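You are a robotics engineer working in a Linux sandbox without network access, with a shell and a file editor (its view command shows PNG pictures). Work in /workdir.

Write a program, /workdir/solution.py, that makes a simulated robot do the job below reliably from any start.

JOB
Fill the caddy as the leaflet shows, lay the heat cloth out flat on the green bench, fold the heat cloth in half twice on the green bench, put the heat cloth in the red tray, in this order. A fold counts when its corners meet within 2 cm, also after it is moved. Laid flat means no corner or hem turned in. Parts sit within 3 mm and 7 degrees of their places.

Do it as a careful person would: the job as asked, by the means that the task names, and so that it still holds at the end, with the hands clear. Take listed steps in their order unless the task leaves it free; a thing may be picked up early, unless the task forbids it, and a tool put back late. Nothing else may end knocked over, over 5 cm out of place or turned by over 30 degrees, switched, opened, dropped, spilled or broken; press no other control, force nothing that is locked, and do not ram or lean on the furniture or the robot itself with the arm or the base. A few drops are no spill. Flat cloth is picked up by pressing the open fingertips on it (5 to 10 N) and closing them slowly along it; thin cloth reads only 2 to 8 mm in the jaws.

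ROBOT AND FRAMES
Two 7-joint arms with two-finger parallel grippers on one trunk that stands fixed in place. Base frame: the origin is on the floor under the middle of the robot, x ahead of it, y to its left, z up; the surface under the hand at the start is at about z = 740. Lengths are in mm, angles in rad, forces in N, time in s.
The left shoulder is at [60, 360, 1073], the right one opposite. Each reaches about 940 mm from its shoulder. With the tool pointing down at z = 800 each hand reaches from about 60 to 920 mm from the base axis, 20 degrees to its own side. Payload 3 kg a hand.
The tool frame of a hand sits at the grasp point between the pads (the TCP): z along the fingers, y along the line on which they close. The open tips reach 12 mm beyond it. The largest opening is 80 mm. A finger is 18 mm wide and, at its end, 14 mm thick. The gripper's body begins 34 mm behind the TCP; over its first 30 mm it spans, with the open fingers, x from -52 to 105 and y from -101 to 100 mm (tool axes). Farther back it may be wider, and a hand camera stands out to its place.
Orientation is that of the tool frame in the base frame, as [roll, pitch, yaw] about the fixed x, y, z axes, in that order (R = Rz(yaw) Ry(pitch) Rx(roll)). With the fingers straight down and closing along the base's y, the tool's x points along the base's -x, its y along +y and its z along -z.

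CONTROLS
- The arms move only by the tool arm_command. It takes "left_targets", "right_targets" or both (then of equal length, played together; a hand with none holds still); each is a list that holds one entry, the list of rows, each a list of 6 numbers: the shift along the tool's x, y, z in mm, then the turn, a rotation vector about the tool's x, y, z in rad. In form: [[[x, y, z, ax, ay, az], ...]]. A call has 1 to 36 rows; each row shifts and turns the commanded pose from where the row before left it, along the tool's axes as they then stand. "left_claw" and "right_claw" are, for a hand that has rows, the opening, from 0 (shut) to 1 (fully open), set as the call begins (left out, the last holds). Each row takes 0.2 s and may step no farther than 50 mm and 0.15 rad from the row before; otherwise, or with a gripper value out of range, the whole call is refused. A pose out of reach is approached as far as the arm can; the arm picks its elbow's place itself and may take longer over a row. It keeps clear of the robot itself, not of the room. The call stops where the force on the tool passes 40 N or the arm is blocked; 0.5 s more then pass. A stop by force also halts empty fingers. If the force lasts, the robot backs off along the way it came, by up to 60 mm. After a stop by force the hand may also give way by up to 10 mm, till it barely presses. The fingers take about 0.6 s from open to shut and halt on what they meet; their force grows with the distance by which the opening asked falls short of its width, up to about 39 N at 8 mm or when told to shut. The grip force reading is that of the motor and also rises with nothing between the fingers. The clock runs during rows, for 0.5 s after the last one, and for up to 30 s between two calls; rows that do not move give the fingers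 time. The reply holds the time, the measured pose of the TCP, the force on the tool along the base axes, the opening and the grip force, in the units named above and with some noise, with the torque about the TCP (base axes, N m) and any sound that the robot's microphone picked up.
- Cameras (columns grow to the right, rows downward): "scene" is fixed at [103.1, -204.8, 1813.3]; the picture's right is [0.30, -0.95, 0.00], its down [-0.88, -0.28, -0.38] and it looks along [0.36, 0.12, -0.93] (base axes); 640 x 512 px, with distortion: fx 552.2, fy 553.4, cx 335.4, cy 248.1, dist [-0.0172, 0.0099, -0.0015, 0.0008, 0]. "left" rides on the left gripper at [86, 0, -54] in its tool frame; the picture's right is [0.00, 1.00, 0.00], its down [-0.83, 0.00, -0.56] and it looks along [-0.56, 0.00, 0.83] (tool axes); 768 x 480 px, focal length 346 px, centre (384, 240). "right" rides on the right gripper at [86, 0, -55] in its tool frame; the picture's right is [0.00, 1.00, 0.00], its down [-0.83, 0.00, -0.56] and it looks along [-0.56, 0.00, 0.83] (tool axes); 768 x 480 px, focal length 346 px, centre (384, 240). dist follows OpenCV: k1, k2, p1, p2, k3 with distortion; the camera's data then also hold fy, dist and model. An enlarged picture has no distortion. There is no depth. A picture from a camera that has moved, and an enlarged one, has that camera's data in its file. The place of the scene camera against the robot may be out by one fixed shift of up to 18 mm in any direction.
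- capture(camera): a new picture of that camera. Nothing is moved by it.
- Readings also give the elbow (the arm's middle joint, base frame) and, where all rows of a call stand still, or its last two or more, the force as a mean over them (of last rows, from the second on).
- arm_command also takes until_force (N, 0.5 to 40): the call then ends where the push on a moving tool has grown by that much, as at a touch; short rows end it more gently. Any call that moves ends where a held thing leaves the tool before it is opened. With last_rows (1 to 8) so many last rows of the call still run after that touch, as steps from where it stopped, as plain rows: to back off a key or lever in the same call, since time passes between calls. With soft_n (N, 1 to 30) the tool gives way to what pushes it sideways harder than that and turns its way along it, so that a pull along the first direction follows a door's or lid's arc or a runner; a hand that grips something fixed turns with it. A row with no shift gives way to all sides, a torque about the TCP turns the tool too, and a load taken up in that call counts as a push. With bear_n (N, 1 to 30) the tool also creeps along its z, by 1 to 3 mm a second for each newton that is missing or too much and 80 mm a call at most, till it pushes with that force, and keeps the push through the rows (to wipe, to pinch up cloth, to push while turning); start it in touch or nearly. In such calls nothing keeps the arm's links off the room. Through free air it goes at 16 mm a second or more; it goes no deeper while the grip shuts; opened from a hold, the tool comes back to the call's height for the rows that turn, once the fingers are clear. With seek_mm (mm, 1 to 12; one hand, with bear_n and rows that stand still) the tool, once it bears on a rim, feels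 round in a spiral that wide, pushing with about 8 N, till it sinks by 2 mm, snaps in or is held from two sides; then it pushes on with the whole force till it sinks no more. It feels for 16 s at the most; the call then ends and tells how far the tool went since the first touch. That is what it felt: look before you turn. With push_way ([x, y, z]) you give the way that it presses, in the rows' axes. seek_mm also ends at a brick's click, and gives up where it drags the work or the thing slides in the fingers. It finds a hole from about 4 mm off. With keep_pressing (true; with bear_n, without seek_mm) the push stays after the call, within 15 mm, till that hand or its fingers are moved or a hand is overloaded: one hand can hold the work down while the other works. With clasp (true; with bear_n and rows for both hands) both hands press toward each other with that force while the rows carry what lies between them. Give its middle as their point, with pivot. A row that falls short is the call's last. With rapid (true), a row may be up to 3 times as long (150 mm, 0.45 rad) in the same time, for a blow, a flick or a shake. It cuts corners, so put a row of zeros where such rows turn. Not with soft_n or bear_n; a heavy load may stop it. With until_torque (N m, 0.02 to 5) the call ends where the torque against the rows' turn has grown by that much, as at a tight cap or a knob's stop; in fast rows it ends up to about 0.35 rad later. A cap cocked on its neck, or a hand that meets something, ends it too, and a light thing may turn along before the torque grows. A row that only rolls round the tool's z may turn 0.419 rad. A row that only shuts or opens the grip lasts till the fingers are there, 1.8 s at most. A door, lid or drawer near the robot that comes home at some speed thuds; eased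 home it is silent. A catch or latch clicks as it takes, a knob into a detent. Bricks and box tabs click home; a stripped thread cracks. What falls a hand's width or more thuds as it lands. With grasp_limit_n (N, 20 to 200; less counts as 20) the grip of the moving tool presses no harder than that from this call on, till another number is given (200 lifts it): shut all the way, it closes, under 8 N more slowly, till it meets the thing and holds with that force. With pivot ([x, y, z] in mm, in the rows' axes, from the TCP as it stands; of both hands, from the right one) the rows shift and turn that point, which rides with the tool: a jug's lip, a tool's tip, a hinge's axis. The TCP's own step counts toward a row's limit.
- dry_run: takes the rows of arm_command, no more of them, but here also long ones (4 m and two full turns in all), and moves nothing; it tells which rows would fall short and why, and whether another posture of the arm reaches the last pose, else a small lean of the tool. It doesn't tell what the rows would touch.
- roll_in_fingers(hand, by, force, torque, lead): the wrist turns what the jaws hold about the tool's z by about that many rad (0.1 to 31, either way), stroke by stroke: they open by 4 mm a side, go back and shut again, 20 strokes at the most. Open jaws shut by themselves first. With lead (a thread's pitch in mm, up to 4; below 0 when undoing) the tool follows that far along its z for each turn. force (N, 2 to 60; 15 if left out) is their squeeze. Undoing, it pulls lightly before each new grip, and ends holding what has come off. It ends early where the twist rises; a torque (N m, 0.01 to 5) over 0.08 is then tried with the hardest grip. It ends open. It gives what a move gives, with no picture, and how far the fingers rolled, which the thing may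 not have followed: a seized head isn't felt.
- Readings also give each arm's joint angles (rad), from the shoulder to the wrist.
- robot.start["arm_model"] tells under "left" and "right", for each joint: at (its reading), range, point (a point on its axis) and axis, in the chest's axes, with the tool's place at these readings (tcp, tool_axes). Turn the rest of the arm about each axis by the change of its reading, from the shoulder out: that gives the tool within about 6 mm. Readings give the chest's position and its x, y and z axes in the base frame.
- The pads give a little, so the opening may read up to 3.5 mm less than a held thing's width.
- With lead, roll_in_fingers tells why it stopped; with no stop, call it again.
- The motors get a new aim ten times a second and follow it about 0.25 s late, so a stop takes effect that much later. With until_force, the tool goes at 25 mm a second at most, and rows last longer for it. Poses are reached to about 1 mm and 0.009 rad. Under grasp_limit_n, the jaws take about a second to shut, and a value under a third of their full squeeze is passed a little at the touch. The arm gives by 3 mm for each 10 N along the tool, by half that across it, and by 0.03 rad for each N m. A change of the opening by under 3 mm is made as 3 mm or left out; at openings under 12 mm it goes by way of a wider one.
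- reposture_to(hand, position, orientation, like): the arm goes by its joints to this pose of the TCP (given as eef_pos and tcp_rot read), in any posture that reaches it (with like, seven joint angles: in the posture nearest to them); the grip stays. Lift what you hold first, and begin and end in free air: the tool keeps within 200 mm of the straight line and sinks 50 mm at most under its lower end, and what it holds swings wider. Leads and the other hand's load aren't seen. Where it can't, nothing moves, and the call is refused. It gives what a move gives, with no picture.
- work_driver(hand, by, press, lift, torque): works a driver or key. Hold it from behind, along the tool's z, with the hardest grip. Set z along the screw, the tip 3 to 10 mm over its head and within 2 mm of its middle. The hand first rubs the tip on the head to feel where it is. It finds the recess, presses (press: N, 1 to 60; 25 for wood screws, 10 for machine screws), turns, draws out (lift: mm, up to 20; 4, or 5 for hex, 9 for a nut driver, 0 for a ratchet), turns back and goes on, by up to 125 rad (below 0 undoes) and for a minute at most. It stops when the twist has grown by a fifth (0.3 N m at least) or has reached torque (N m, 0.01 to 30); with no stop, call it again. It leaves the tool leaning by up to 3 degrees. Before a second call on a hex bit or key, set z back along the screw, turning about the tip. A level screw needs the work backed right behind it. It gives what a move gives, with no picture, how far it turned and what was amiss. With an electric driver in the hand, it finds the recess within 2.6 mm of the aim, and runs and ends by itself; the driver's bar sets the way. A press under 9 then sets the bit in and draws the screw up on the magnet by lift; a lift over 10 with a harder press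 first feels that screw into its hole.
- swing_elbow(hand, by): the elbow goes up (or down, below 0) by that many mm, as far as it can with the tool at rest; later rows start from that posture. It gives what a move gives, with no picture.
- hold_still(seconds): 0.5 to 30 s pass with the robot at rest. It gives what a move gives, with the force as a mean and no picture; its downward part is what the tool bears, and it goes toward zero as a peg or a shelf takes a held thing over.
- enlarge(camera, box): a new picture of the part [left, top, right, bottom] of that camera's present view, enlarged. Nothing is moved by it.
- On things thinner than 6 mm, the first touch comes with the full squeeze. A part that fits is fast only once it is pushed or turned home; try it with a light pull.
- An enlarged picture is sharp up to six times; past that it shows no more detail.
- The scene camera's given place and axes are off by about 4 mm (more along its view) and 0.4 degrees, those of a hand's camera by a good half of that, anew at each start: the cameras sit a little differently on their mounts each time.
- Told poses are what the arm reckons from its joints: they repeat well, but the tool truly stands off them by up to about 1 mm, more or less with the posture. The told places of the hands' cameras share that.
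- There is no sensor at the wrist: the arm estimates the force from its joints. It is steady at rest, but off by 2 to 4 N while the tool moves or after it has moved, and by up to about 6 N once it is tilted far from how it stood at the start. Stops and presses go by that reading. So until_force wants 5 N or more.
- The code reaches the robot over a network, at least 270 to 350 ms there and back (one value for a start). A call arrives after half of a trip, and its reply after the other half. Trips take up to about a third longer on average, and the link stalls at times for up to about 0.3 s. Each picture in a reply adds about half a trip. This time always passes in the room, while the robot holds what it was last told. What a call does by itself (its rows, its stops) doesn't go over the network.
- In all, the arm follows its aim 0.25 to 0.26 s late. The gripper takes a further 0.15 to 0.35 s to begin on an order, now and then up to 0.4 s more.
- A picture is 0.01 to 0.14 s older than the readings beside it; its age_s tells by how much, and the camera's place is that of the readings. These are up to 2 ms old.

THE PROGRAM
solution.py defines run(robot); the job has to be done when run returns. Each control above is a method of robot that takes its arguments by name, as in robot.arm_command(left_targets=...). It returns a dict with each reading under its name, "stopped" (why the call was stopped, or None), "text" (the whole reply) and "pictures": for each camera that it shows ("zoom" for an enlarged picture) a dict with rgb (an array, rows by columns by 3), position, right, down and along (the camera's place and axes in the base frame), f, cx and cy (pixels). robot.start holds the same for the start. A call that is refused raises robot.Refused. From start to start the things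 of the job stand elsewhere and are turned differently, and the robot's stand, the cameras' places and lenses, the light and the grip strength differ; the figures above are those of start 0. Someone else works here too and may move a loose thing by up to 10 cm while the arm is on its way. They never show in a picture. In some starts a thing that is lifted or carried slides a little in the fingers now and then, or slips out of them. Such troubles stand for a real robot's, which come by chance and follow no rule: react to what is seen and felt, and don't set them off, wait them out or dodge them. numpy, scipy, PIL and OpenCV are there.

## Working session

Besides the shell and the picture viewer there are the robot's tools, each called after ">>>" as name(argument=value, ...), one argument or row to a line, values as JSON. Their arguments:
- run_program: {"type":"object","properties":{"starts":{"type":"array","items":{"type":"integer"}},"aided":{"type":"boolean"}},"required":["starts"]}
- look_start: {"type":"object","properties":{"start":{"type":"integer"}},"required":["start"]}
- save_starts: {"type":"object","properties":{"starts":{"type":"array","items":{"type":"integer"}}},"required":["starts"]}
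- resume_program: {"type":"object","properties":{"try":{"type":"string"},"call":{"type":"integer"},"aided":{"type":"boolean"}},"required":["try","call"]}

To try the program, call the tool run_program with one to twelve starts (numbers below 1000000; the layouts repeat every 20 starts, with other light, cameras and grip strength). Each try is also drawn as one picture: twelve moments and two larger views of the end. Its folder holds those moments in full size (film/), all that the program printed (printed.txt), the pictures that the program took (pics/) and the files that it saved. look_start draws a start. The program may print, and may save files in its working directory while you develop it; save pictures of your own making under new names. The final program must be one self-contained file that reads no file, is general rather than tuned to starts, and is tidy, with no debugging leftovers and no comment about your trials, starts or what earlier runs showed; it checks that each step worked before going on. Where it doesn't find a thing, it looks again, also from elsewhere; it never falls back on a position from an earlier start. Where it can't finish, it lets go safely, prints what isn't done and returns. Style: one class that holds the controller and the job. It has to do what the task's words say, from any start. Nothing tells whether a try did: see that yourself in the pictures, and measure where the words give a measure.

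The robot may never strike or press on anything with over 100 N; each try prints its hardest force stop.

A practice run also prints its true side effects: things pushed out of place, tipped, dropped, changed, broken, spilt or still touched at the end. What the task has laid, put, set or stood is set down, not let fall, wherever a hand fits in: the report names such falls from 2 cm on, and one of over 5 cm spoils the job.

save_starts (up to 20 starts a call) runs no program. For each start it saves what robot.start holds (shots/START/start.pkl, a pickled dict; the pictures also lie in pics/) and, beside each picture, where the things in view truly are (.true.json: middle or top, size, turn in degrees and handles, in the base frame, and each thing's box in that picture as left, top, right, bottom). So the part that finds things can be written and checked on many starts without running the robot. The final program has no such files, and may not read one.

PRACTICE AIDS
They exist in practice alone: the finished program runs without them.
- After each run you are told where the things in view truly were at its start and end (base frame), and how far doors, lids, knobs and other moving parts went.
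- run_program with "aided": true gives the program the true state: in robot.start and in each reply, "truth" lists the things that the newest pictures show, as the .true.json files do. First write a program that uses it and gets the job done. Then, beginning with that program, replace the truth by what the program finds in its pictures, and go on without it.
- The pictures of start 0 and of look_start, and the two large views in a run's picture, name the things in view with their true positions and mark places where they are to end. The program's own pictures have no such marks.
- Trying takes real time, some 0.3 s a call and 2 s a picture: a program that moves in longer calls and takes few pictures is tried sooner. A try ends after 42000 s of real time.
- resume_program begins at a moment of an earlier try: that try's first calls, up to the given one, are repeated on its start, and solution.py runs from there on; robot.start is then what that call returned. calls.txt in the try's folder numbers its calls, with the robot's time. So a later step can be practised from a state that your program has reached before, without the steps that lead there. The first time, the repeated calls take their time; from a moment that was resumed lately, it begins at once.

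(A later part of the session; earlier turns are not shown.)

>>> run_program(
  starts=[240,242,243,244,247,250,252,254,256,257,258,259],
  aided=true,
)

```text
start 240: the program ran to its end; ended at 1615 s after 690 calls; force stops 1, the hardest at 55 N; side effects: none; picture: runs/133_start240/film.png
truly, at the start (base frame, mm): wooden caddy middle [434.0, 250.0, 757.0], turned 25.0 degrees; green stringer tube middle [587.0, 342.0, 797.0], turned -82.0 degrees; red stringer tube middle [608.0, 216.0, 797.0], turned -75.0 degrees; blue stringer tube middle [428.0, 53.0, 797.0], turned -102.0 degrees; black stringer tube middle [591.0, 126.0, 797.0], turned -124.0 degrees; short candle middle [283.0, 350.0, 779.0], turned -97.0 degrees; short candle middle [257.0, 141.0, 779.0], turned -62.0 degrees; candle block middle [532.0, 37.0, 765.0], turned -132.0 degrees; glue bottle middle [347.0, -111.0, 784.0], turned 85.0 degrees; heat cloth middle [491.0, -115.0, 759.0], its own corners [[451.0, -11.0, 741.0], [424.0, -156.0, 753.0], [492.0, -268.0, 753.0], [606.0, -71.0, 741.0]], 37% lying open; green bench top [570.0, -107.0, 740.0], turned 90.0 degrees; kit tray top [440.0, -485.0, 744.0], turned -90.0 degrees; leaflet middle [771.0, 85.0, 873.0], turned -80.0 degrees; red tray middle [440.0, -485.0, 755.0], turned -90.0 degrees
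truly, at the end (base frame, mm): wooden caddy middle [433.0, 249.0, 757.0], turned 25.0 degrees; green stringer tube middle [478.0, 301.0, 805.0], turned -82.0 degrees; red stringer tube middle [365.0, 248.0, 805.0], turned -75.0 degrees; blue stringer tube middle [440.0, 283.0, 805.0], turned -103.0 degrees; black stringer tube middle [403.0, 266.0, 805.0], turned -124.0 degrees; short candle middle [428.0, 215.0, 787.0], turned -125.0 degrees; short candle middle [391.0, 199.0, 787.0], turned -63.0 degrees; candle block middle [462.0, 232.0, 773.0], turned -155.0 degrees; glue bottle middle [499.0, 249.0, 792.0], turned 85.0 degrees; heat cloth middle [493.0, -201.0, 742.0], its own corners [[700.0, -314.0, 741.0], [601.0, 1.0, 745.0], [282.0, -94.0, 741.0], [394.0, -374.0, 760.0]], 95% lying open; green bench top [570.0, -107.0, 740.0], turned 90.0 degrees; kit tray top [440.0, -490.0, 744.0], turned -90.0 degrees; red tray middle [440.0, -490.0, 755.0], turned -90.0 degrees

start 242: the program ran to its end; ended at 867 s after 370 calls; force stops 1, the hardest at 51 N; side effects: none; picture: runs/133_start242/film.png
truly, at the start (base frame, mm): wooden caddy middle [596.0, 367.0, 757.0], turned 86.0 degrees; green stringer tube middle [702.0, 461.0, 797.0], turned -86.0 degrees; red stringer tube middle [698.0, 403.0, 797.0], turned -86.0 degrees; blue stringer tube middle [702.0, 346.0, 797.0], turned -56.0 degrees; black stringer tube middle [728.0, 124.0, 797.0], turned -104.0 degrees; short candle middle [531.0, 549.0, 779.0], turned -94.0 degrees; short candle middle [591.0, 499.0, 779.0], turned -55.0 degrees; candle block middle [506.0, 127.0, 765.0], turned -53.0 degrees; glue bottle middle [572.0, 576.0, 784.0], turned -99.0 degrees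; heat cloth middle [589.0, 22.0, 760.0], its own corners [[553.0, 127.0, 747.0], [508.0, 3.0, 746.0], [546.0, -110.0, 741.0], [729.0, 63.0, 741.0]], 34% lying open; green bench top [720.0, 43.0, 740.0], turned 90.0 degrees; kit tray top [590.0, -335.0, 744.0], turned -90.0 degrees; red tray middle [590.0, -335.0, 755.0], turned -90.0 degrees
truly, at the end (base frame, mm): wooden caddy middle [596.0, 366.0, 757.0], turned 86.0 degrees; green stringer tube middle [572.0, 430.0, 805.0], turned -85.0 degrees; red stringer tube middle [564.0, 305.0, 805.0], turned -84.0 degrees; blue stringer tube middle [570.0, 389.0, 805.0], turned -54.0 degrees; black stringer tube middle [567.0, 347.0, 805.0], turned -103.0 degrees; short candle middle [620.0, 304.0, 787.0], turned -92.0 degrees; short candle middle [622.0, 344.0, 787.0], turned -141.0 degrees; candle block middle [625.0, 382.0, 773.0], turned -93.0 degrees; glue bottle middle [628.0, 424.0, 792.0], turned -98.0 degrees; heat cloth middle [587.0, -338.0, 748.0], its own corners [[665.0, -256.0, 747.0], [666.0, -258.0, 752.0], [664.0, -256.0, 754.0], [665.0, -256.0, 745.0]], 25% lying open; green bench top [720.0, 43.0, 740.0], turned 90.0 degrees; kit tray top [590.0, -338.0, 744.0], turned -90.0 degrees; red tray middle [590.0, -338.0, 755.0], turned -90.0 degrees

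start 243: the program ran to its end; ended at 1636 s after 643 calls; force stops 0; side effects: none; picture: runs/133_start243/film.png
truly, at the start (base frame, mm): wooden caddy middle [455.0, 296.0, 757.0], turned -107.0 degrees; green stringer tube middle [437.0, 440.0, 797.0], turned -109.0 degrees; red stringer tube middle [579.0, 364.0, 797.0], turned -104.0 degrees; blue stringer tube middle [564.0, 216.0, 797.0], turned -107.0 degrees; black stringer tube middle [669.0, 171.0, 797.0], turned -62.0 degrees; short candle middle [345.0, 414.0, 779.0], turned -54.0 degrees; short candle middle [426.0, 501.0, 779.0], turned -60.0 degrees; candle block middle [261.0, 315.0, 765.0], turned -32.0 degrees; glue bottle middle [310.0, 159.0, 784.0], turned 168.0 degrees; heat cloth middle [496.0, 13.0, 762.0], its own corners [[455.0, 98.0, 749.0], [431.0, -33.0, 743.0], [518.0, -133.0, 741.0], [519.0, 81.0, 741.0]], 29% lying open; green bench top [570.0, 43.0, 740.0], turned 90.0 degrees; kit tray top [440.0, -335.0, 744.0], turned -90.0 degrees; leaflet middle [713.0, 423.0, 873.0], turned -91.0 degrees; red tray middle [440.0, -335.0, 755.0], turned -90.0 degrees
truly, at the end (base frame, mm): wooden caddy middle [457.0, 299.0, 757.0], turned -108.0 degrees; green stringer tube middle [463.0, 231.0, 805.0], turned -112.0 degrees; red stringer tube middle [503.0, 351.0, 805.0], turned -107.0 degrees; blue stringer tube middle [477.0, 271.0, 805.0], turned -110.0 degrees; black stringer tube middle [489.0, 311.0, 805.0], turned -66.0 degrees; short candle middle [449.0, 365.0, 787.0], turned 25.0 degrees; short candle middle [437.0, 326.0, 787.0], turned -95.0 degrees; candle block middle [424.0, 291.0, 773.0], turned -108.0 degrees; glue bottle middle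 [413.0, 251.0, 792.0], turned 151.0 degrees; heat cloth middle [588.0, -89.0, 751.0], its own corners [[458.0, -141.0, 741.0], [476.0, 22.0, 741.0], [478.0, -49.0, 749.0], [666.0, -232.0, 741.0]], 40% lying open; green bench top [570.0, 43.0, 740.0], turned 90.0 degrees; kit tray top [442.0, -336.0, 744.0], turned -90.0 degrees; red tray middle [442.0, -336.0, 755.0], turned -90.0 degrees; leaflet middle [713.0, 423.0, 873.0], turned -91.0 degrees

start 244: the program ran to its end; ended at 1546 s after 625 calls; force stops 1, the hardest at 54 N; side effects: none; picture: runs/133_start244/film.png
truly, at the start (base frame, mm): wooden caddy middle [451.0, 182.0, 757.0], turned 85.0 degrees; green stringer tube middle [710.0, 236.0, 797.0], turned -69.0 degrees; red stringer tube middle [616.0, 190.0, 797.0], turned -118.0 degrees; blue stringer tube middle [639.0, 237.0, 797.0], turned -107.0 degrees; black stringer tube middle [556.0, 89.0, 797.0], turned -58.0 degrees; short candle middle [382.0, 335.0, 779.0], turned -106.0 degrees; short candle middle [522.0, 311.0, 779.0], turned -74.0 degrees; candle block middle [358.0, 236.0, 765.0], turned 84.0 degrees; glue bottle middle [470.0, 465.0, 784.0], turned 47.0 degrees; heat cloth middle [550.0, -50.0, 760.0], its own corners [[518.0, 44.0, 748.0], [477.0, -81.0, 742.0], [569.0, -206.0, 741.0], [650.0, 25.0, 741.0]], 32% lying open; green bench top [670.0, -57.0, 740.0], turned 90.0 degrees; red tray middle [540.0, -435.0, 755.0], turned -90.0 degrees; leaflet middle [847.0, 226.0, 873.0], turned -92.0 degrees
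truly, at the end (base frame, mm): wooden caddy middle [452.0, 179.0, 757.0], turned 84.0 degrees; green stringer tube middle [430.0, 245.0, 805.0], turned -69.0 degrees; red stringer tube middle [417.0, 120.0, 805.0], turned -119.0 degrees; blue stringer tube middle [426.0, 204.0, 805.0], turned -107.0 degrees; black stringer tube middle [421.0, 162.0, 805.0], turned -59.0 degrees; short candle middle [477.0, 157.0, 787.0], turned -135.0 degrees; short candle middle [474.0, 117.0, 787.0], turned -74.0 degrees; candle block middle [482.0, 195.0, 773.0], turned 84.0 degrees; glue bottle middle [485.0, 237.0, 792.0], turned 46.0 degrees; heat cloth middle [458.0, -219.0, 748.0], its own corners [[554.0, -325.0, 772.0], [631.0, -176.0, 741.0], [361.0, -19.0, 744.0], [506.0, -213.0, 756.0]], 46% lying open; green bench top [670.0, -57.0, 740.0], turned 90.0 degrees; kit tray top [539.0, -440.0, 744.0], turned -90.0 degrees; red tray middle [539.0, -440.0, 755.0], turned -90.0 degrees

start 247: the program ran to its end; ended at 1534 s after 633 calls; force stops 0; side effects: none; picture: runs/133_start247/film.png
truly, at the start (base frame, mm): wooden caddy middle [425.0, 160.0, 757.0], turned -64.0 degrees; green stringer tube middle [485.0, 374.0, 797.0], turned -62.0 degrees; red stringer tube middle [593.0, 285.0, 797.0], turned -114.0 degrees; blue stringer tube middle [574.0, 229.0, 797.0], turned -60.0 degrees; black stringer tube middle [553.0, 113.0, 797.0], turned -92.0 degrees; short candle middle [424.0, 359.0, 779.0], turned -79.0 degrees; short candle middle [279.0, 314.0, 779.0], turned -125.0 degrees; candle block middle [618.0, 75.0, 765.0], turned 82.0 degrees; glue bottle middle [507.0, 304.0, 784.0], turned 15.0 degrees; heat cloth middle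 [498.0, -114.0, 763.0], its own corners [[503.0, -33.0, 741.0], [423.0, -134.0, 741.0], [492.0, -257.0, 741.0], [569.0, -38.0, 741.0]], 26% lying open; green bench top [570.0, -57.0, 740.0], turned 90.0 degrees; kit tray top [440.0, -435.0, 744.0], turned -90.0 degrees; leaflet middle [774.0, 292.0, 873.0], turned -85.0 degrees; red tray middle [440.0, -435.0, 755.0], turned -90.0 degrees
truly, at the end (base frame, mm): wooden caddy middle [422.0, 163.0, 757.0], turned -65.0 degrees; green stringer tube middle [474.0, 118.0, 805.0], turned -63.0 degrees; red stringer tube middle [421.0, 233.0, 805.0], turned -114.0 degrees; blue stringer tube middle [456.0, 156.0, 805.0], turned -60.0 degrees; black stringer tube middle [438.0, 194.0, 805.0], turned -93.0 degrees; short candle middle [388.0, 169.0, 787.0], turned -119.0 degrees; short candle middle [371.0, 206.0, 787.0], turned 141.0 degrees; candle block middle [404.0, 135.0, 773.0], turned 115.0 degrees; glue bottle middle [422.0, 98.0, 792.0], turned 15.0 degrees; heat cloth middle [538.0, -162.0, 742.0], its own corners [[672.0, 28.0, 748.0], [730.0, -290.0, 744.0], [401.0, -318.0, 741.0], [354.0, -26.0, 744.0]], 93% lying open; green bench top [570.0, -57.0, 740.0], turned 90.0 degrees; kit tray top [441.0, -434.0, 744.0], turned -90.0 degrees; red tray middle [441.0, -434.0, 755.0], turned -90.0 degrees

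start 250: the program ran to its end; ended at 1488 s after 690 calls; force stops 0; side effects: none; picture: runs/133_start250/film.png
truly, at the start (base frame, mm): wooden caddy middle [469.0, 394.0, 757.0], turned 88.0 degrees; green stringer tube middle [564.0, 405.0, 797.0], turned -91.0 degrees; red stringer tube middle [566.0, 348.0, 797.0], turned -87.0 degrees; blue stringer tube middle [515.0, 185.0, 797.0], turned -56.0 degrees; black stringer tube middle [507.0, 238.0, 797.0], turned -64.0 degrees; short candle middle [290.0, 386.0, 779.0], turned -112.0 degrees; short candle middle [366.0, 433.0, 779.0], turned -116.0 degrees; candle block middle [412.0, 204.0, 765.0], turned -146.0 degrees; glue bottle middle [269.0, 276.0, 784.0], turned 101.0 degrees; heat cloth middle [508.0, -64.0, 759.0], its own corners [[496.0, -2.0, 741.0], [446.0, -122.0, 747.0], [509.0, -206.0, 741.0], [565.0, 8.0, 741.0]], 30% lying open; green bench top [570.0, -7.0, 740.0], turned 90.0 degrees; kit tray top [440.0, -385.0, 744.0], turned -90.0 degrees; leaflet middle [708.0, 362.0, 873.0], turned -87.0 degrees; red tray middle [440.0, -385.0, 755.0], turned -90.0 degrees
truly, at the end (base frame, mm): wooden caddy middle [471.0, 389.0, 757.0], turned 87.0 degrees; green stringer tube middle [446.0, 453.0, 805.0], turned -95.0 degrees; red stringer tube middle [438.0, 327.0, 805.0], turned -90.0 degrees; blue stringer tube middle [444.0, 411.0, 805.0], turned -60.0 degrees; black stringer tube middle [476.0, 320.0, 785.0], turned -156.0 degrees; short candle middle [495.0, 328.0, 787.0], turned -117.0 degrees; short candle middle [497.0, 368.0, 787.0], turned -118.0 degrees; candle block middle [500.0, 405.0, 773.0], turned 177.0 degrees; glue bottle middle [503.0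, 447.0, 792.0], turned 143.0 degrees; heat cloth middle [508.0, -64.0, 759.0], its own corners [[496.0, -2.0, 741.0], [446.0, -122.0, 747.0], [509.0, -206.0, 741.0], [565.0, 8.0, 741.0]], 30% lying open; green bench top [570.0, -7.0, 740.0], turned 90.0 degrees; kit tray top [440.0, -385.0, 744.0], turned -90.0 degrees; red tray middle [440.0, -385.0, 755.0], turned -90.0 degrees; leaflet middle [708.0, 362.0, 873.0], turned -87.0 degrees

start 252: the program ran to its end; ended at 1541 s after 607 calls; force stops 1, the hardest at 53 N; side effects: none; picture: runs/133_start252/film.png
truly, at the start (base frame, mm): wooden caddy middle [473.0, 296.0, 757.0], turned -10.0 degrees; green stringer tube middle [582.0, 468.0, 797.0], turned -111.0 degrees; red stringer tube middle [610.0, 372.0, 797.0], turned -72.0 degrees; blue stringer tube middle [611.0, 309.0, 797.0], turned -105.0 degrees; black stringer tube middle [621.0, 246.0, 797.0], turned -100.0 degrees; short candle middle [458.0, 558.0, 779.0], turned -105.0 degrees; short candle middle [402.0, 422.0, 779.0], turned -64.0 degrees; candle block middle [449.0, 185.0, 765.0], turned 178.0 degrees; glue bottle middle [509.0, 158.0, 784.0], turned -104.0 degrees; heat cloth middle [556.0, -5.0, 760.0], its own corners [[575.0, 80.0, 741.0], [473.0, -22.0, 741.0], [504.0, -140.0, 741.0], [664.0, 49.0, 769.0]], 31% lying open; green bench top [620.0, 43.0, 740.0], turned 90.0 degrees; kit tray top [490.0, -335.0, 744.0], turned -90.0 degrees; leaflet middle [751.0, 257.0, 873.0], turned -91.0 degrees; red tray middle [490.0, -335.0, 755.0], turned -90.0 degrees
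truly, at the end (base frame, mm): wooden caddy middle [470.0, 298.0, 757.0], turned -11.0 degrees; green stringer tube middle [537.0, 314.0, 805.0], turned -113.0 degrees; red stringer tube middle [413.0, 338.0, 805.0], turned -75.0 degrees; blue stringer tube middle [495.0, 321.0, 805.0], turned -106.0 degrees; black stringer tube middle [454.0, 330.0, 805.0], turned -102.0 degrees; short candle middle [406.0, 281.0, 787.0], turned -101.0 degrees; short candle middle [445.0, 274.0, 787.0], turned -88.0 degrees; candle block middle [483.0, 266.0, 773.0], turned -11.0 degrees; glue bottle middle [523.0, 259.0, 792.0], turned -105.0 degrees; heat cloth middle [450.0, -92.0, 743.0], its own corners [[297.0, -260.0, 741.0], [309.0, 38.0, 742.0], [609.0, 67.0, 741.0], [617.0, -223.0, 748.0]], 86% lying open; green bench top [620.0, 43.0, 740.0], turned 90.0 degrees; kit tray top [490.0, -339.0, 744.0], turned -90.0 degrees; red tray middle [490.0, -339.0, 755.0], turned -90.0 degrees; leaflet middle [751.0, 257.0, 873.0], turned -91.0 degrees

start 254: the program ran to its end; ended at 741 s after 324 calls; force stops 1, the hardest at 61 N; side effects: none; picture: runs/133_start254/film.png
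truly, at the start (base frame, mm): wooden caddy middle [510.0, 473.0, 757.0], turned 88.0 degrees; green stringer tube middle [600.0, 276.0, 797.0], turned -82.0 degrees; red stringer tube middle [542.0, 294.0, 797.0], turned -83.0 degrees; blue stringer tube middle [667.0, 150.0, 797.0], turned -113.0 degrees; black stringer tube middle [661.0, 247.0, 797.0], turned -76.0 degrees; short candle middle [417.0, 463.0, 779.0], turned -115.0 degrees; short candle middle [429.0, 338.0, 779.0], turned -78.0 degrees; candle block middle [605.0, 424.0, 765.0], turned 99.0 degrees; glue bottle middle [537.0, 239.0, 784.0], turned 91.0 degrees; heat cloth middle [547.0, -54.0, 759.0], its own corners [[515.0, 38.0, 748.0], [447.0, -61.0, 751.0], [546.0, -197.0, 741.0], [639.0, -23.0, 741.0]], 34% lying open; green bench top [670.0, -7.0, 740.0], turned 90.0 degrees; kit tray top [540.0, -385.0, 744.0], turned -90.0 degrees; leaflet middle [850.0, 299.0, 873.0], turned -101.0 degrees; red tray middle [540.0, -385.0, 755.0], turned -90.0 degrees
truly, at the end (base frame, mm): wooden caddy middle [510.0, 472.0, 757.0], turned 88.0 degrees; green stringer tube middle [483.0, 537.0, 805.0], turned -64.0 degrees; red stringer tube middle [479.0, 409.0, 805.0], turned -85.0 degrees; blue stringer tube middle [362.0, 146.0, 751.0], turned 175.0 degrees; black stringer tube middle [481.0, 452.0, 805.0], turned -76.0 degrees; short candle middle [417.0, 463.0, 779.0], turned -115.0 degrees; short candle middle [429.0, 338.0, 779.0], turned -78.0 degrees; candle block middle [605.0, 424.0, 765.0], turned 99.0 degrees; glue bottle middle [537.0, 239.0, 784.0], turned 91.0 degrees; heat cloth middle [547.0, -54.0, 759.0], its own corners [[515.0, 38.0, 748.0], [447.0, -61.0, 751.0], [546.0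, -197.0, 741.0], [639.0, -23.0, 741.0]], 34% lying open; green bench top [670.0, -7.0, 740.0], turned 90.0 degrees; kit tray top [540.0, -385.0, 744.0], turned -90.0 degrees; red tray middle [540.0, -385.0, 755.0], turned -90.0 degrees

start 256: the program ran to its end; ended at 719 s after 326 calls; force stops 0; side effects: none; picture: runs/133_start256/film.png
truly, at the start (base frame, mm): wooden caddy middle [520.0, 327.0, 757.0], turned -82.0 degrees; green stringer tube middle [617.0, 415.0, 797.0], turned -101.0 degrees; red stringer tube middle [622.0, 293.0, 797.0], turned -71.0 degrees; blue stringer tube middle [617.0, 201.0, 797.0], turned -62.0 degrees; black stringer tube middle [615.0, 124.0, 797.0], turned -69.0 degrees; short candle middle [412.0, 465.0, 779.0], turned -113.0 degrees; short candle middle [356.0, 261.0, 779.0], turned -127.0 degrees; candle block middle [559.0, 172.0, 765.0], turned -37.0 degrees; glue bottle middle [445.0, 543.0, 784.0], turned 109.0 degrees; heat cloth middle [537.0, -25.0, 759.0], its own corners [[526.0, 71.0, 747.0], [455.0, -52.0, 741.0], [498.0, -168.0, 741.0], [672.0, 14.0, 741.0]], 30% lying open; green bench top [670.0, -7.0, 740.0], turned 90.0 degrees; kit tray top [540.0, -385.0, 744.0], turned -90.0 degrees; leaflet middle [829.0, 302.0, 873.0], turned -99.0 degrees; red tray middle [540.0, -385.0, 755.0], turned -90.0 degrees
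truly, at the end (base frame, mm): wooden caddy middle [516.0, 331.0, 757.0], turned -82.0 degrees; green stringer tube middle [553.0, 273.0, 805.0], turned -103.0 degrees; red stringer tube middle [535.0, 398.0, 805.0], turned -73.0 degrees; blue stringer tube middle [548.0, 314.0, 805.0], turned -64.0 degrees; black stringer tube middle [542.0, 356.0, 805.0], turned -70.0 degrees; short candle middle [485.0, 346.0, 787.0], turned -152.0 degrees; short candle middle [480.0, 387.0, 787.0], turned -129.0 degrees; candle block middle [492.0, 309.0, 773.0], turned -82.0 degrees; glue bottle middle [430.0, 141.0, 754.0], turned 4.0 degrees; heat cloth middle [537.0, -25.0, 759.0], its own corners [[526.0, 71.0, 747.0], [455.0, -52.0, 741.0], [498.0, -168.0, 741.0], [672.0, 14.0, 741.0]], 30% lying open; green bench top [670.0, -7.0, 740.0], turned 90.0 degrees; kit tray top [540.0, -385.0, 744.0], turned -90.0 degrees; red tray middle [540.0, -385.0, 755.0], turned -90.0 degrees

start 257: the program ran to its end; ended at 772 s after 336 calls; force stops 0; side effects: none; picture: runs/133_start257/film.png
truly, at the start (base frame, mm): wooden caddy middle [512.0, 123.0, 757.0], turned 175.0 degrees; green stringer tube middle [654.0, 380.0, 797.0], turned -55.0 degrees; red stringer tube middle [596.0, 215.0, 797.0], turned -72.0 degrees; blue stringer tube middle [625.0, 321.0, 797.0], turned -81.0 degrees; black stringer tube middle [775.0, 93.0, 797.0], turned -86.0 degrees; short candle middle [499.0, 435.0, 779.0], turned -122.0 degrees; short candle middle [500.0, 377.0, 779.0], turned -97.0 degrees; candle block middle [413.0, 454.0, 765.0], turned -136.0 degrees; glue bottle middle [628.0, 451.0, 784.0], turned 21.0 degrees; heat cloth middle [622.0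, -56.0, 759.0], its own corners [[585.0, 23.0, 746.0], [533.0, -115.0, 741.0], [651.0, -112.0, 769.0], [701.0, -35.0, 741.0]], 32% lying open; green bench top [670.0, -7.0, 740.0], turned 90.0 degrees; kit tray top [540.0, -385.0, 744.0], turned -90.0 degrees; leaflet middle [835.0, 365.0, 873.0], turned -97.0 degrees; red tray middle [540.0, -385.0, 755.0], turned -90.0 degrees
truly, at the end (base frame, mm): wooden caddy middle [512.0, 122.0, 757.0], turned 174.0 degrees; green stringer tube middle [447.0, 101.0, 805.0], turned -57.0 degrees; red stringer tube middle [572.0, 88.0, 805.0], turned -73.0 degrees; blue stringer tube middle [489.0, 97.0, 805.0], turned -84.0 degrees; black stringer tube middle [530.0, 92.0, 805.0], turned -87.0 degrees; short candle middle [534.0, 148.0, 787.0], turned -122.0 degrees; short candle middle [575.0, 143.0, 787.0], turned -99.0 degrees; candle block middle [497.0, 152.0, 773.0], turned -96.0 degrees; glue bottle middle [455.0, 157.0, 792.0], turned 19.0 degrees; heat cloth middle [538.0, -383.0, 747.0], its own corners [[614.0, -301.0, 746.0], [614.0, -301.0, 748.0], [612.0, -301.0, 750.0], [612.0, -299.0, 745.0]], 26% lying open; green bench top [670.0, -7.0, 740.0], turned 90.0 degrees; kit tray top [541.0, -386.0, 744.0], turned -90.0 degrees; red tray middle [541.0, -386.0, 755.0], turned -90.0 degrees

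start 258: the program ran to its end; ended at 787 s after 327 calls; force stops 0; side effects: none; picture: runs/133_start258/film.png
truly, at the start (base frame, mm): wooden caddy middle [499.0, 246.0, 757.0], turned -61.0 degrees; green stringer tube middle [542.0, 391.0, 797.0], turned -92.0 degrees; red stringer tube middle [613.0, 414.0, 797.0], turned -76.0 degrees; blue stringer tube middle [666.0, 189.0, 797.0], turned -113.0 degrees; black stringer tube middle [646.0, 279.0, 797.0], turned -71.0 degrees; short candle middle [447.0, 481.0, 779.0], turned -109.0 degrees; short candle middle [404.0, 381.0, 779.0], turned -57.0 degrees; candle block middle [334.0, 321.0, 765.0], turned -173.0 degrees; glue bottle middle [351.0, 153.0, 784.0], turned 48.0 degrees; heat cloth middle [537.0, 56.0, 761.0], its own corners [[473.0, 131.0, 751.0], [480.0, -6.0, 741.0], [583.0, -83.0, 741.0], [626.0, 169.0, 742.0]], 35% lying open; green bench top [620.0, 43.0, 740.0], turned 90.0 degrees; kit tray top [490.0, -335.0, 744.0], turned -90.0 degrees; red tray middle [490.0, -335.0, 755.0], turned -90.0 degrees; leaflet middle [811.0, 290.0, 873.0], turned -91.0 degrees
truly, at the end (base frame, mm): wooden caddy middle [497.0, 250.0, 757.0], turned -62.0 degrees; green stringer tube middle [552.0, 207.0, 805.0], turned -92.0 degrees; red stringer tube middle [492.0, 319.0, 805.0], turned -77.0 degrees; blue stringer tube middle [531.0, 244.0, 805.0], turned -116.0 degrees; black stringer tube middle [512.0, 282.0, 805.0], turned -73.0 degrees; short candle middle [445.0, 290.0, 787.0], turned -108.0 degrees; short candle middle [463.0, 254.0, 787.0], turned -101.0 degrees; candle block middle [481.0, 220.0, 773.0], turned -152.0 degrees; glue bottle middle [500.0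, 184.0, 792.0], turned 46.0 degrees; heat cloth middle [486.0, -339.0, 747.0], its own corners [[565.0, -256.0, 746.0], [565.0, -260.0, 754.0], [558.0, -257.0, 757.0], [559.0, -253.0, 745.0]], 26% lying open; green bench top [620.0, 43.0, 740.0], turned 90.0 degrees; kit tray top [491.0, -338.0, 744.0], turned -90.0 degrees; red tray middle [491.0, -338.0, 755.0], turned -90.0 degrees

start 259: the program ran to its end; ended at 1185 s after 487 calls; force stops 0; side effects: none; picture: runs/133_start259/film.png
truly, at the start (base frame, mm): wooden caddy middle [577.0, 426.0, 757.0], turned 76.0 degrees; green stringer tube middle [776.0, 330.0, 797.0], turned -57.0 degrees; red stringer tube middle [631.0, 206.0, 797.0], turned -79.0 degrees; blue stringer tube middle [681.0, 282.0, 797.0], turned -117.0 degrees; black stringer tube middle [722.0, 161.0, 797.0], turned -107.0 degrees; short candle middle [415.0, 391.0, 779.0], turned -85.0 degrees; short candle middle [461.0, 390.0, 779.0], turned -52.0 degrees; candle block middle [571.0, 245.0, 765.0], turned -140.0 degrees; glue bottle middle [776.0, 179.0, 784.0], turned 174.0 degrees; heat cloth middle [570.0, -36.0, 760.0], its own corners [[539.0, 56.0, 749.0], [489.0, -58.0, 742.0], [560.0, -187.0, 741.0], [682.0, 15.0, 741.0]], 32% lying open; green bench top [720.0, -7.0, 740.0], turned 90.0 degrees; kit tray top [590.0, -385.0, 744.0], turned -90.0 degrees; red tray middle [590.0, -385.0, 755.0], turned -90.0 degrees
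truly, at the end (base frame, mm): wooden caddy middle [579.0, 420.0, 757.0], turned 74.0 degrees; green stringer tube middle [570.0, 488.0, 805.0], turned -58.0 degrees; red stringer tube middle [534.0, 367.0, 805.0], turned -81.0 degrees; blue stringer tube middle [558.0, 448.0, 805.0], turned -118.0 degrees; black stringer tube middle [546.0, 407.0, 805.0], turned -107.0 degrees; short candle middle [588.0, 354.0, 787.0], turned -86.0 degrees; short candle middle [601.0, 394.0, 787.0], turned 87.0 degrees; candle block middle [611.0, 429.0, 773.0], turned 164.0 degrees; glue bottle middle [623.0, 468.0, 792.0], turned -19.0 degrees; heat cloth middle [585.0, -377.0, 748.0], its own corners [[660.0, -297.0, 745.0], [653.0, -303.0, 765.0], [660.0, -293.0, 749.0], [659.0, -289.0, 748.0]], 26% lying open; green bench top [720.0, -7.0, 740.0], turned 90.0 degrees; kit tray top [592.0, -385.0, 744.0], turned -90.0 degrees; red tray middle [592.0, -385.0, 755.0], turned -90.0 degrees
```

```bash
cd /workdir && dev/S2.sh 133
```

```text
240 C287 |362: .4 hch hcc H+4 Q-15 hh |768: .4 hhh .4 hhh hhc .9 hcc r r H+6 !slip Q-19 hh |1423: .3 hhc .5 .5 hcc !slip UNF dev time limit
242 C248 |324: .3 hch hcc r r H+3 Q+10 Q+9 DONE860
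243 C294 |370: .3 hch .8 hcc r r hcc r r .9 r r r r r !stop r r .9 hcc r r r H+12 Q-45 hc |1597: UNF dev time limit
244 C262 |337: .3 hcc hcc r r r r r hch .8 r !stop r r r r r r r H+43 !slip Q-38 hh |1442: hch UNF dev time limit
247 C256 |332: hcc r r r hcc r r H+13 Q-45 hc |977: .4 hch .4 .4 hcc .4 hcc .4 hcc .4 hhc .5 hcc r r UNF dev time limit
250 !stop !stop !stop !stop !stop !stop !stop !stop !stop !stop !stop !stop !stop !stop !stop !stop !stop !stop !stop !stop !stop !stop !stop !stop !stop !stop !stop !stop !stop !stop !stop !stop !stop !stop !stop !stop !stop !stop !stop !stop !stop !stop !stop !stop !stop !stop !stop !stop !stop !stop !stop !stop !stop !stop !stop !stop !stop !stop !stop !stop !stop !stop !stop !stop !stop !stop !stop !stop !stop !stop !stop !stop !stop !stop !stop !stop !stop !stop !stop !stop !stop !stop !stop !stop !stop !stop !stop !stop !stop !stop !stop !stop !stop !stop !stop !stop !stop !stop !stop !stop !stop !stop !stop !stop !stop !stop !stop !stop !stop !stop !stop !stop !stop !stop !stop !stop !stop !stop !stop !stop !stop !stop !stop !stop !stop !stop !stop !stop !stop !stop !stop !stop !stop !stop !stop !stop !stop !stop !stop !stop !stop !stop !stop !stop !stop !stop !stop !stop UNF the black part could not be put in the caddy
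252 C282 |359: .3 hcc .6 .6 hcc r r r r hcc r r r H+22 .4 Q-25 .4 hc |1188: .2 hcc !stop !stop !stop hcc .4 hcc r r UNF dev time limit
254 !slip !61N !stop !stop !stop !stop !stop !stop !stop !stop !stop !stop !stop !stop !stop !stop !stop UNF the blue part could not be put in the caddy
256 !slip !stop !stop UNF the glue part could not be put in the caddy
257 C262 |336: .3 hch .9 hcc H+5 Q+6 Q+5 DONE740
258 C276 |354: .4 hcc r H+12 !slip Q+15 Q+14 DONE754
259 !slip C348 |424: .3 hch .9 hcc r r hcc r r r H+16 !slip Q+28 Q+22 DONE1154
```

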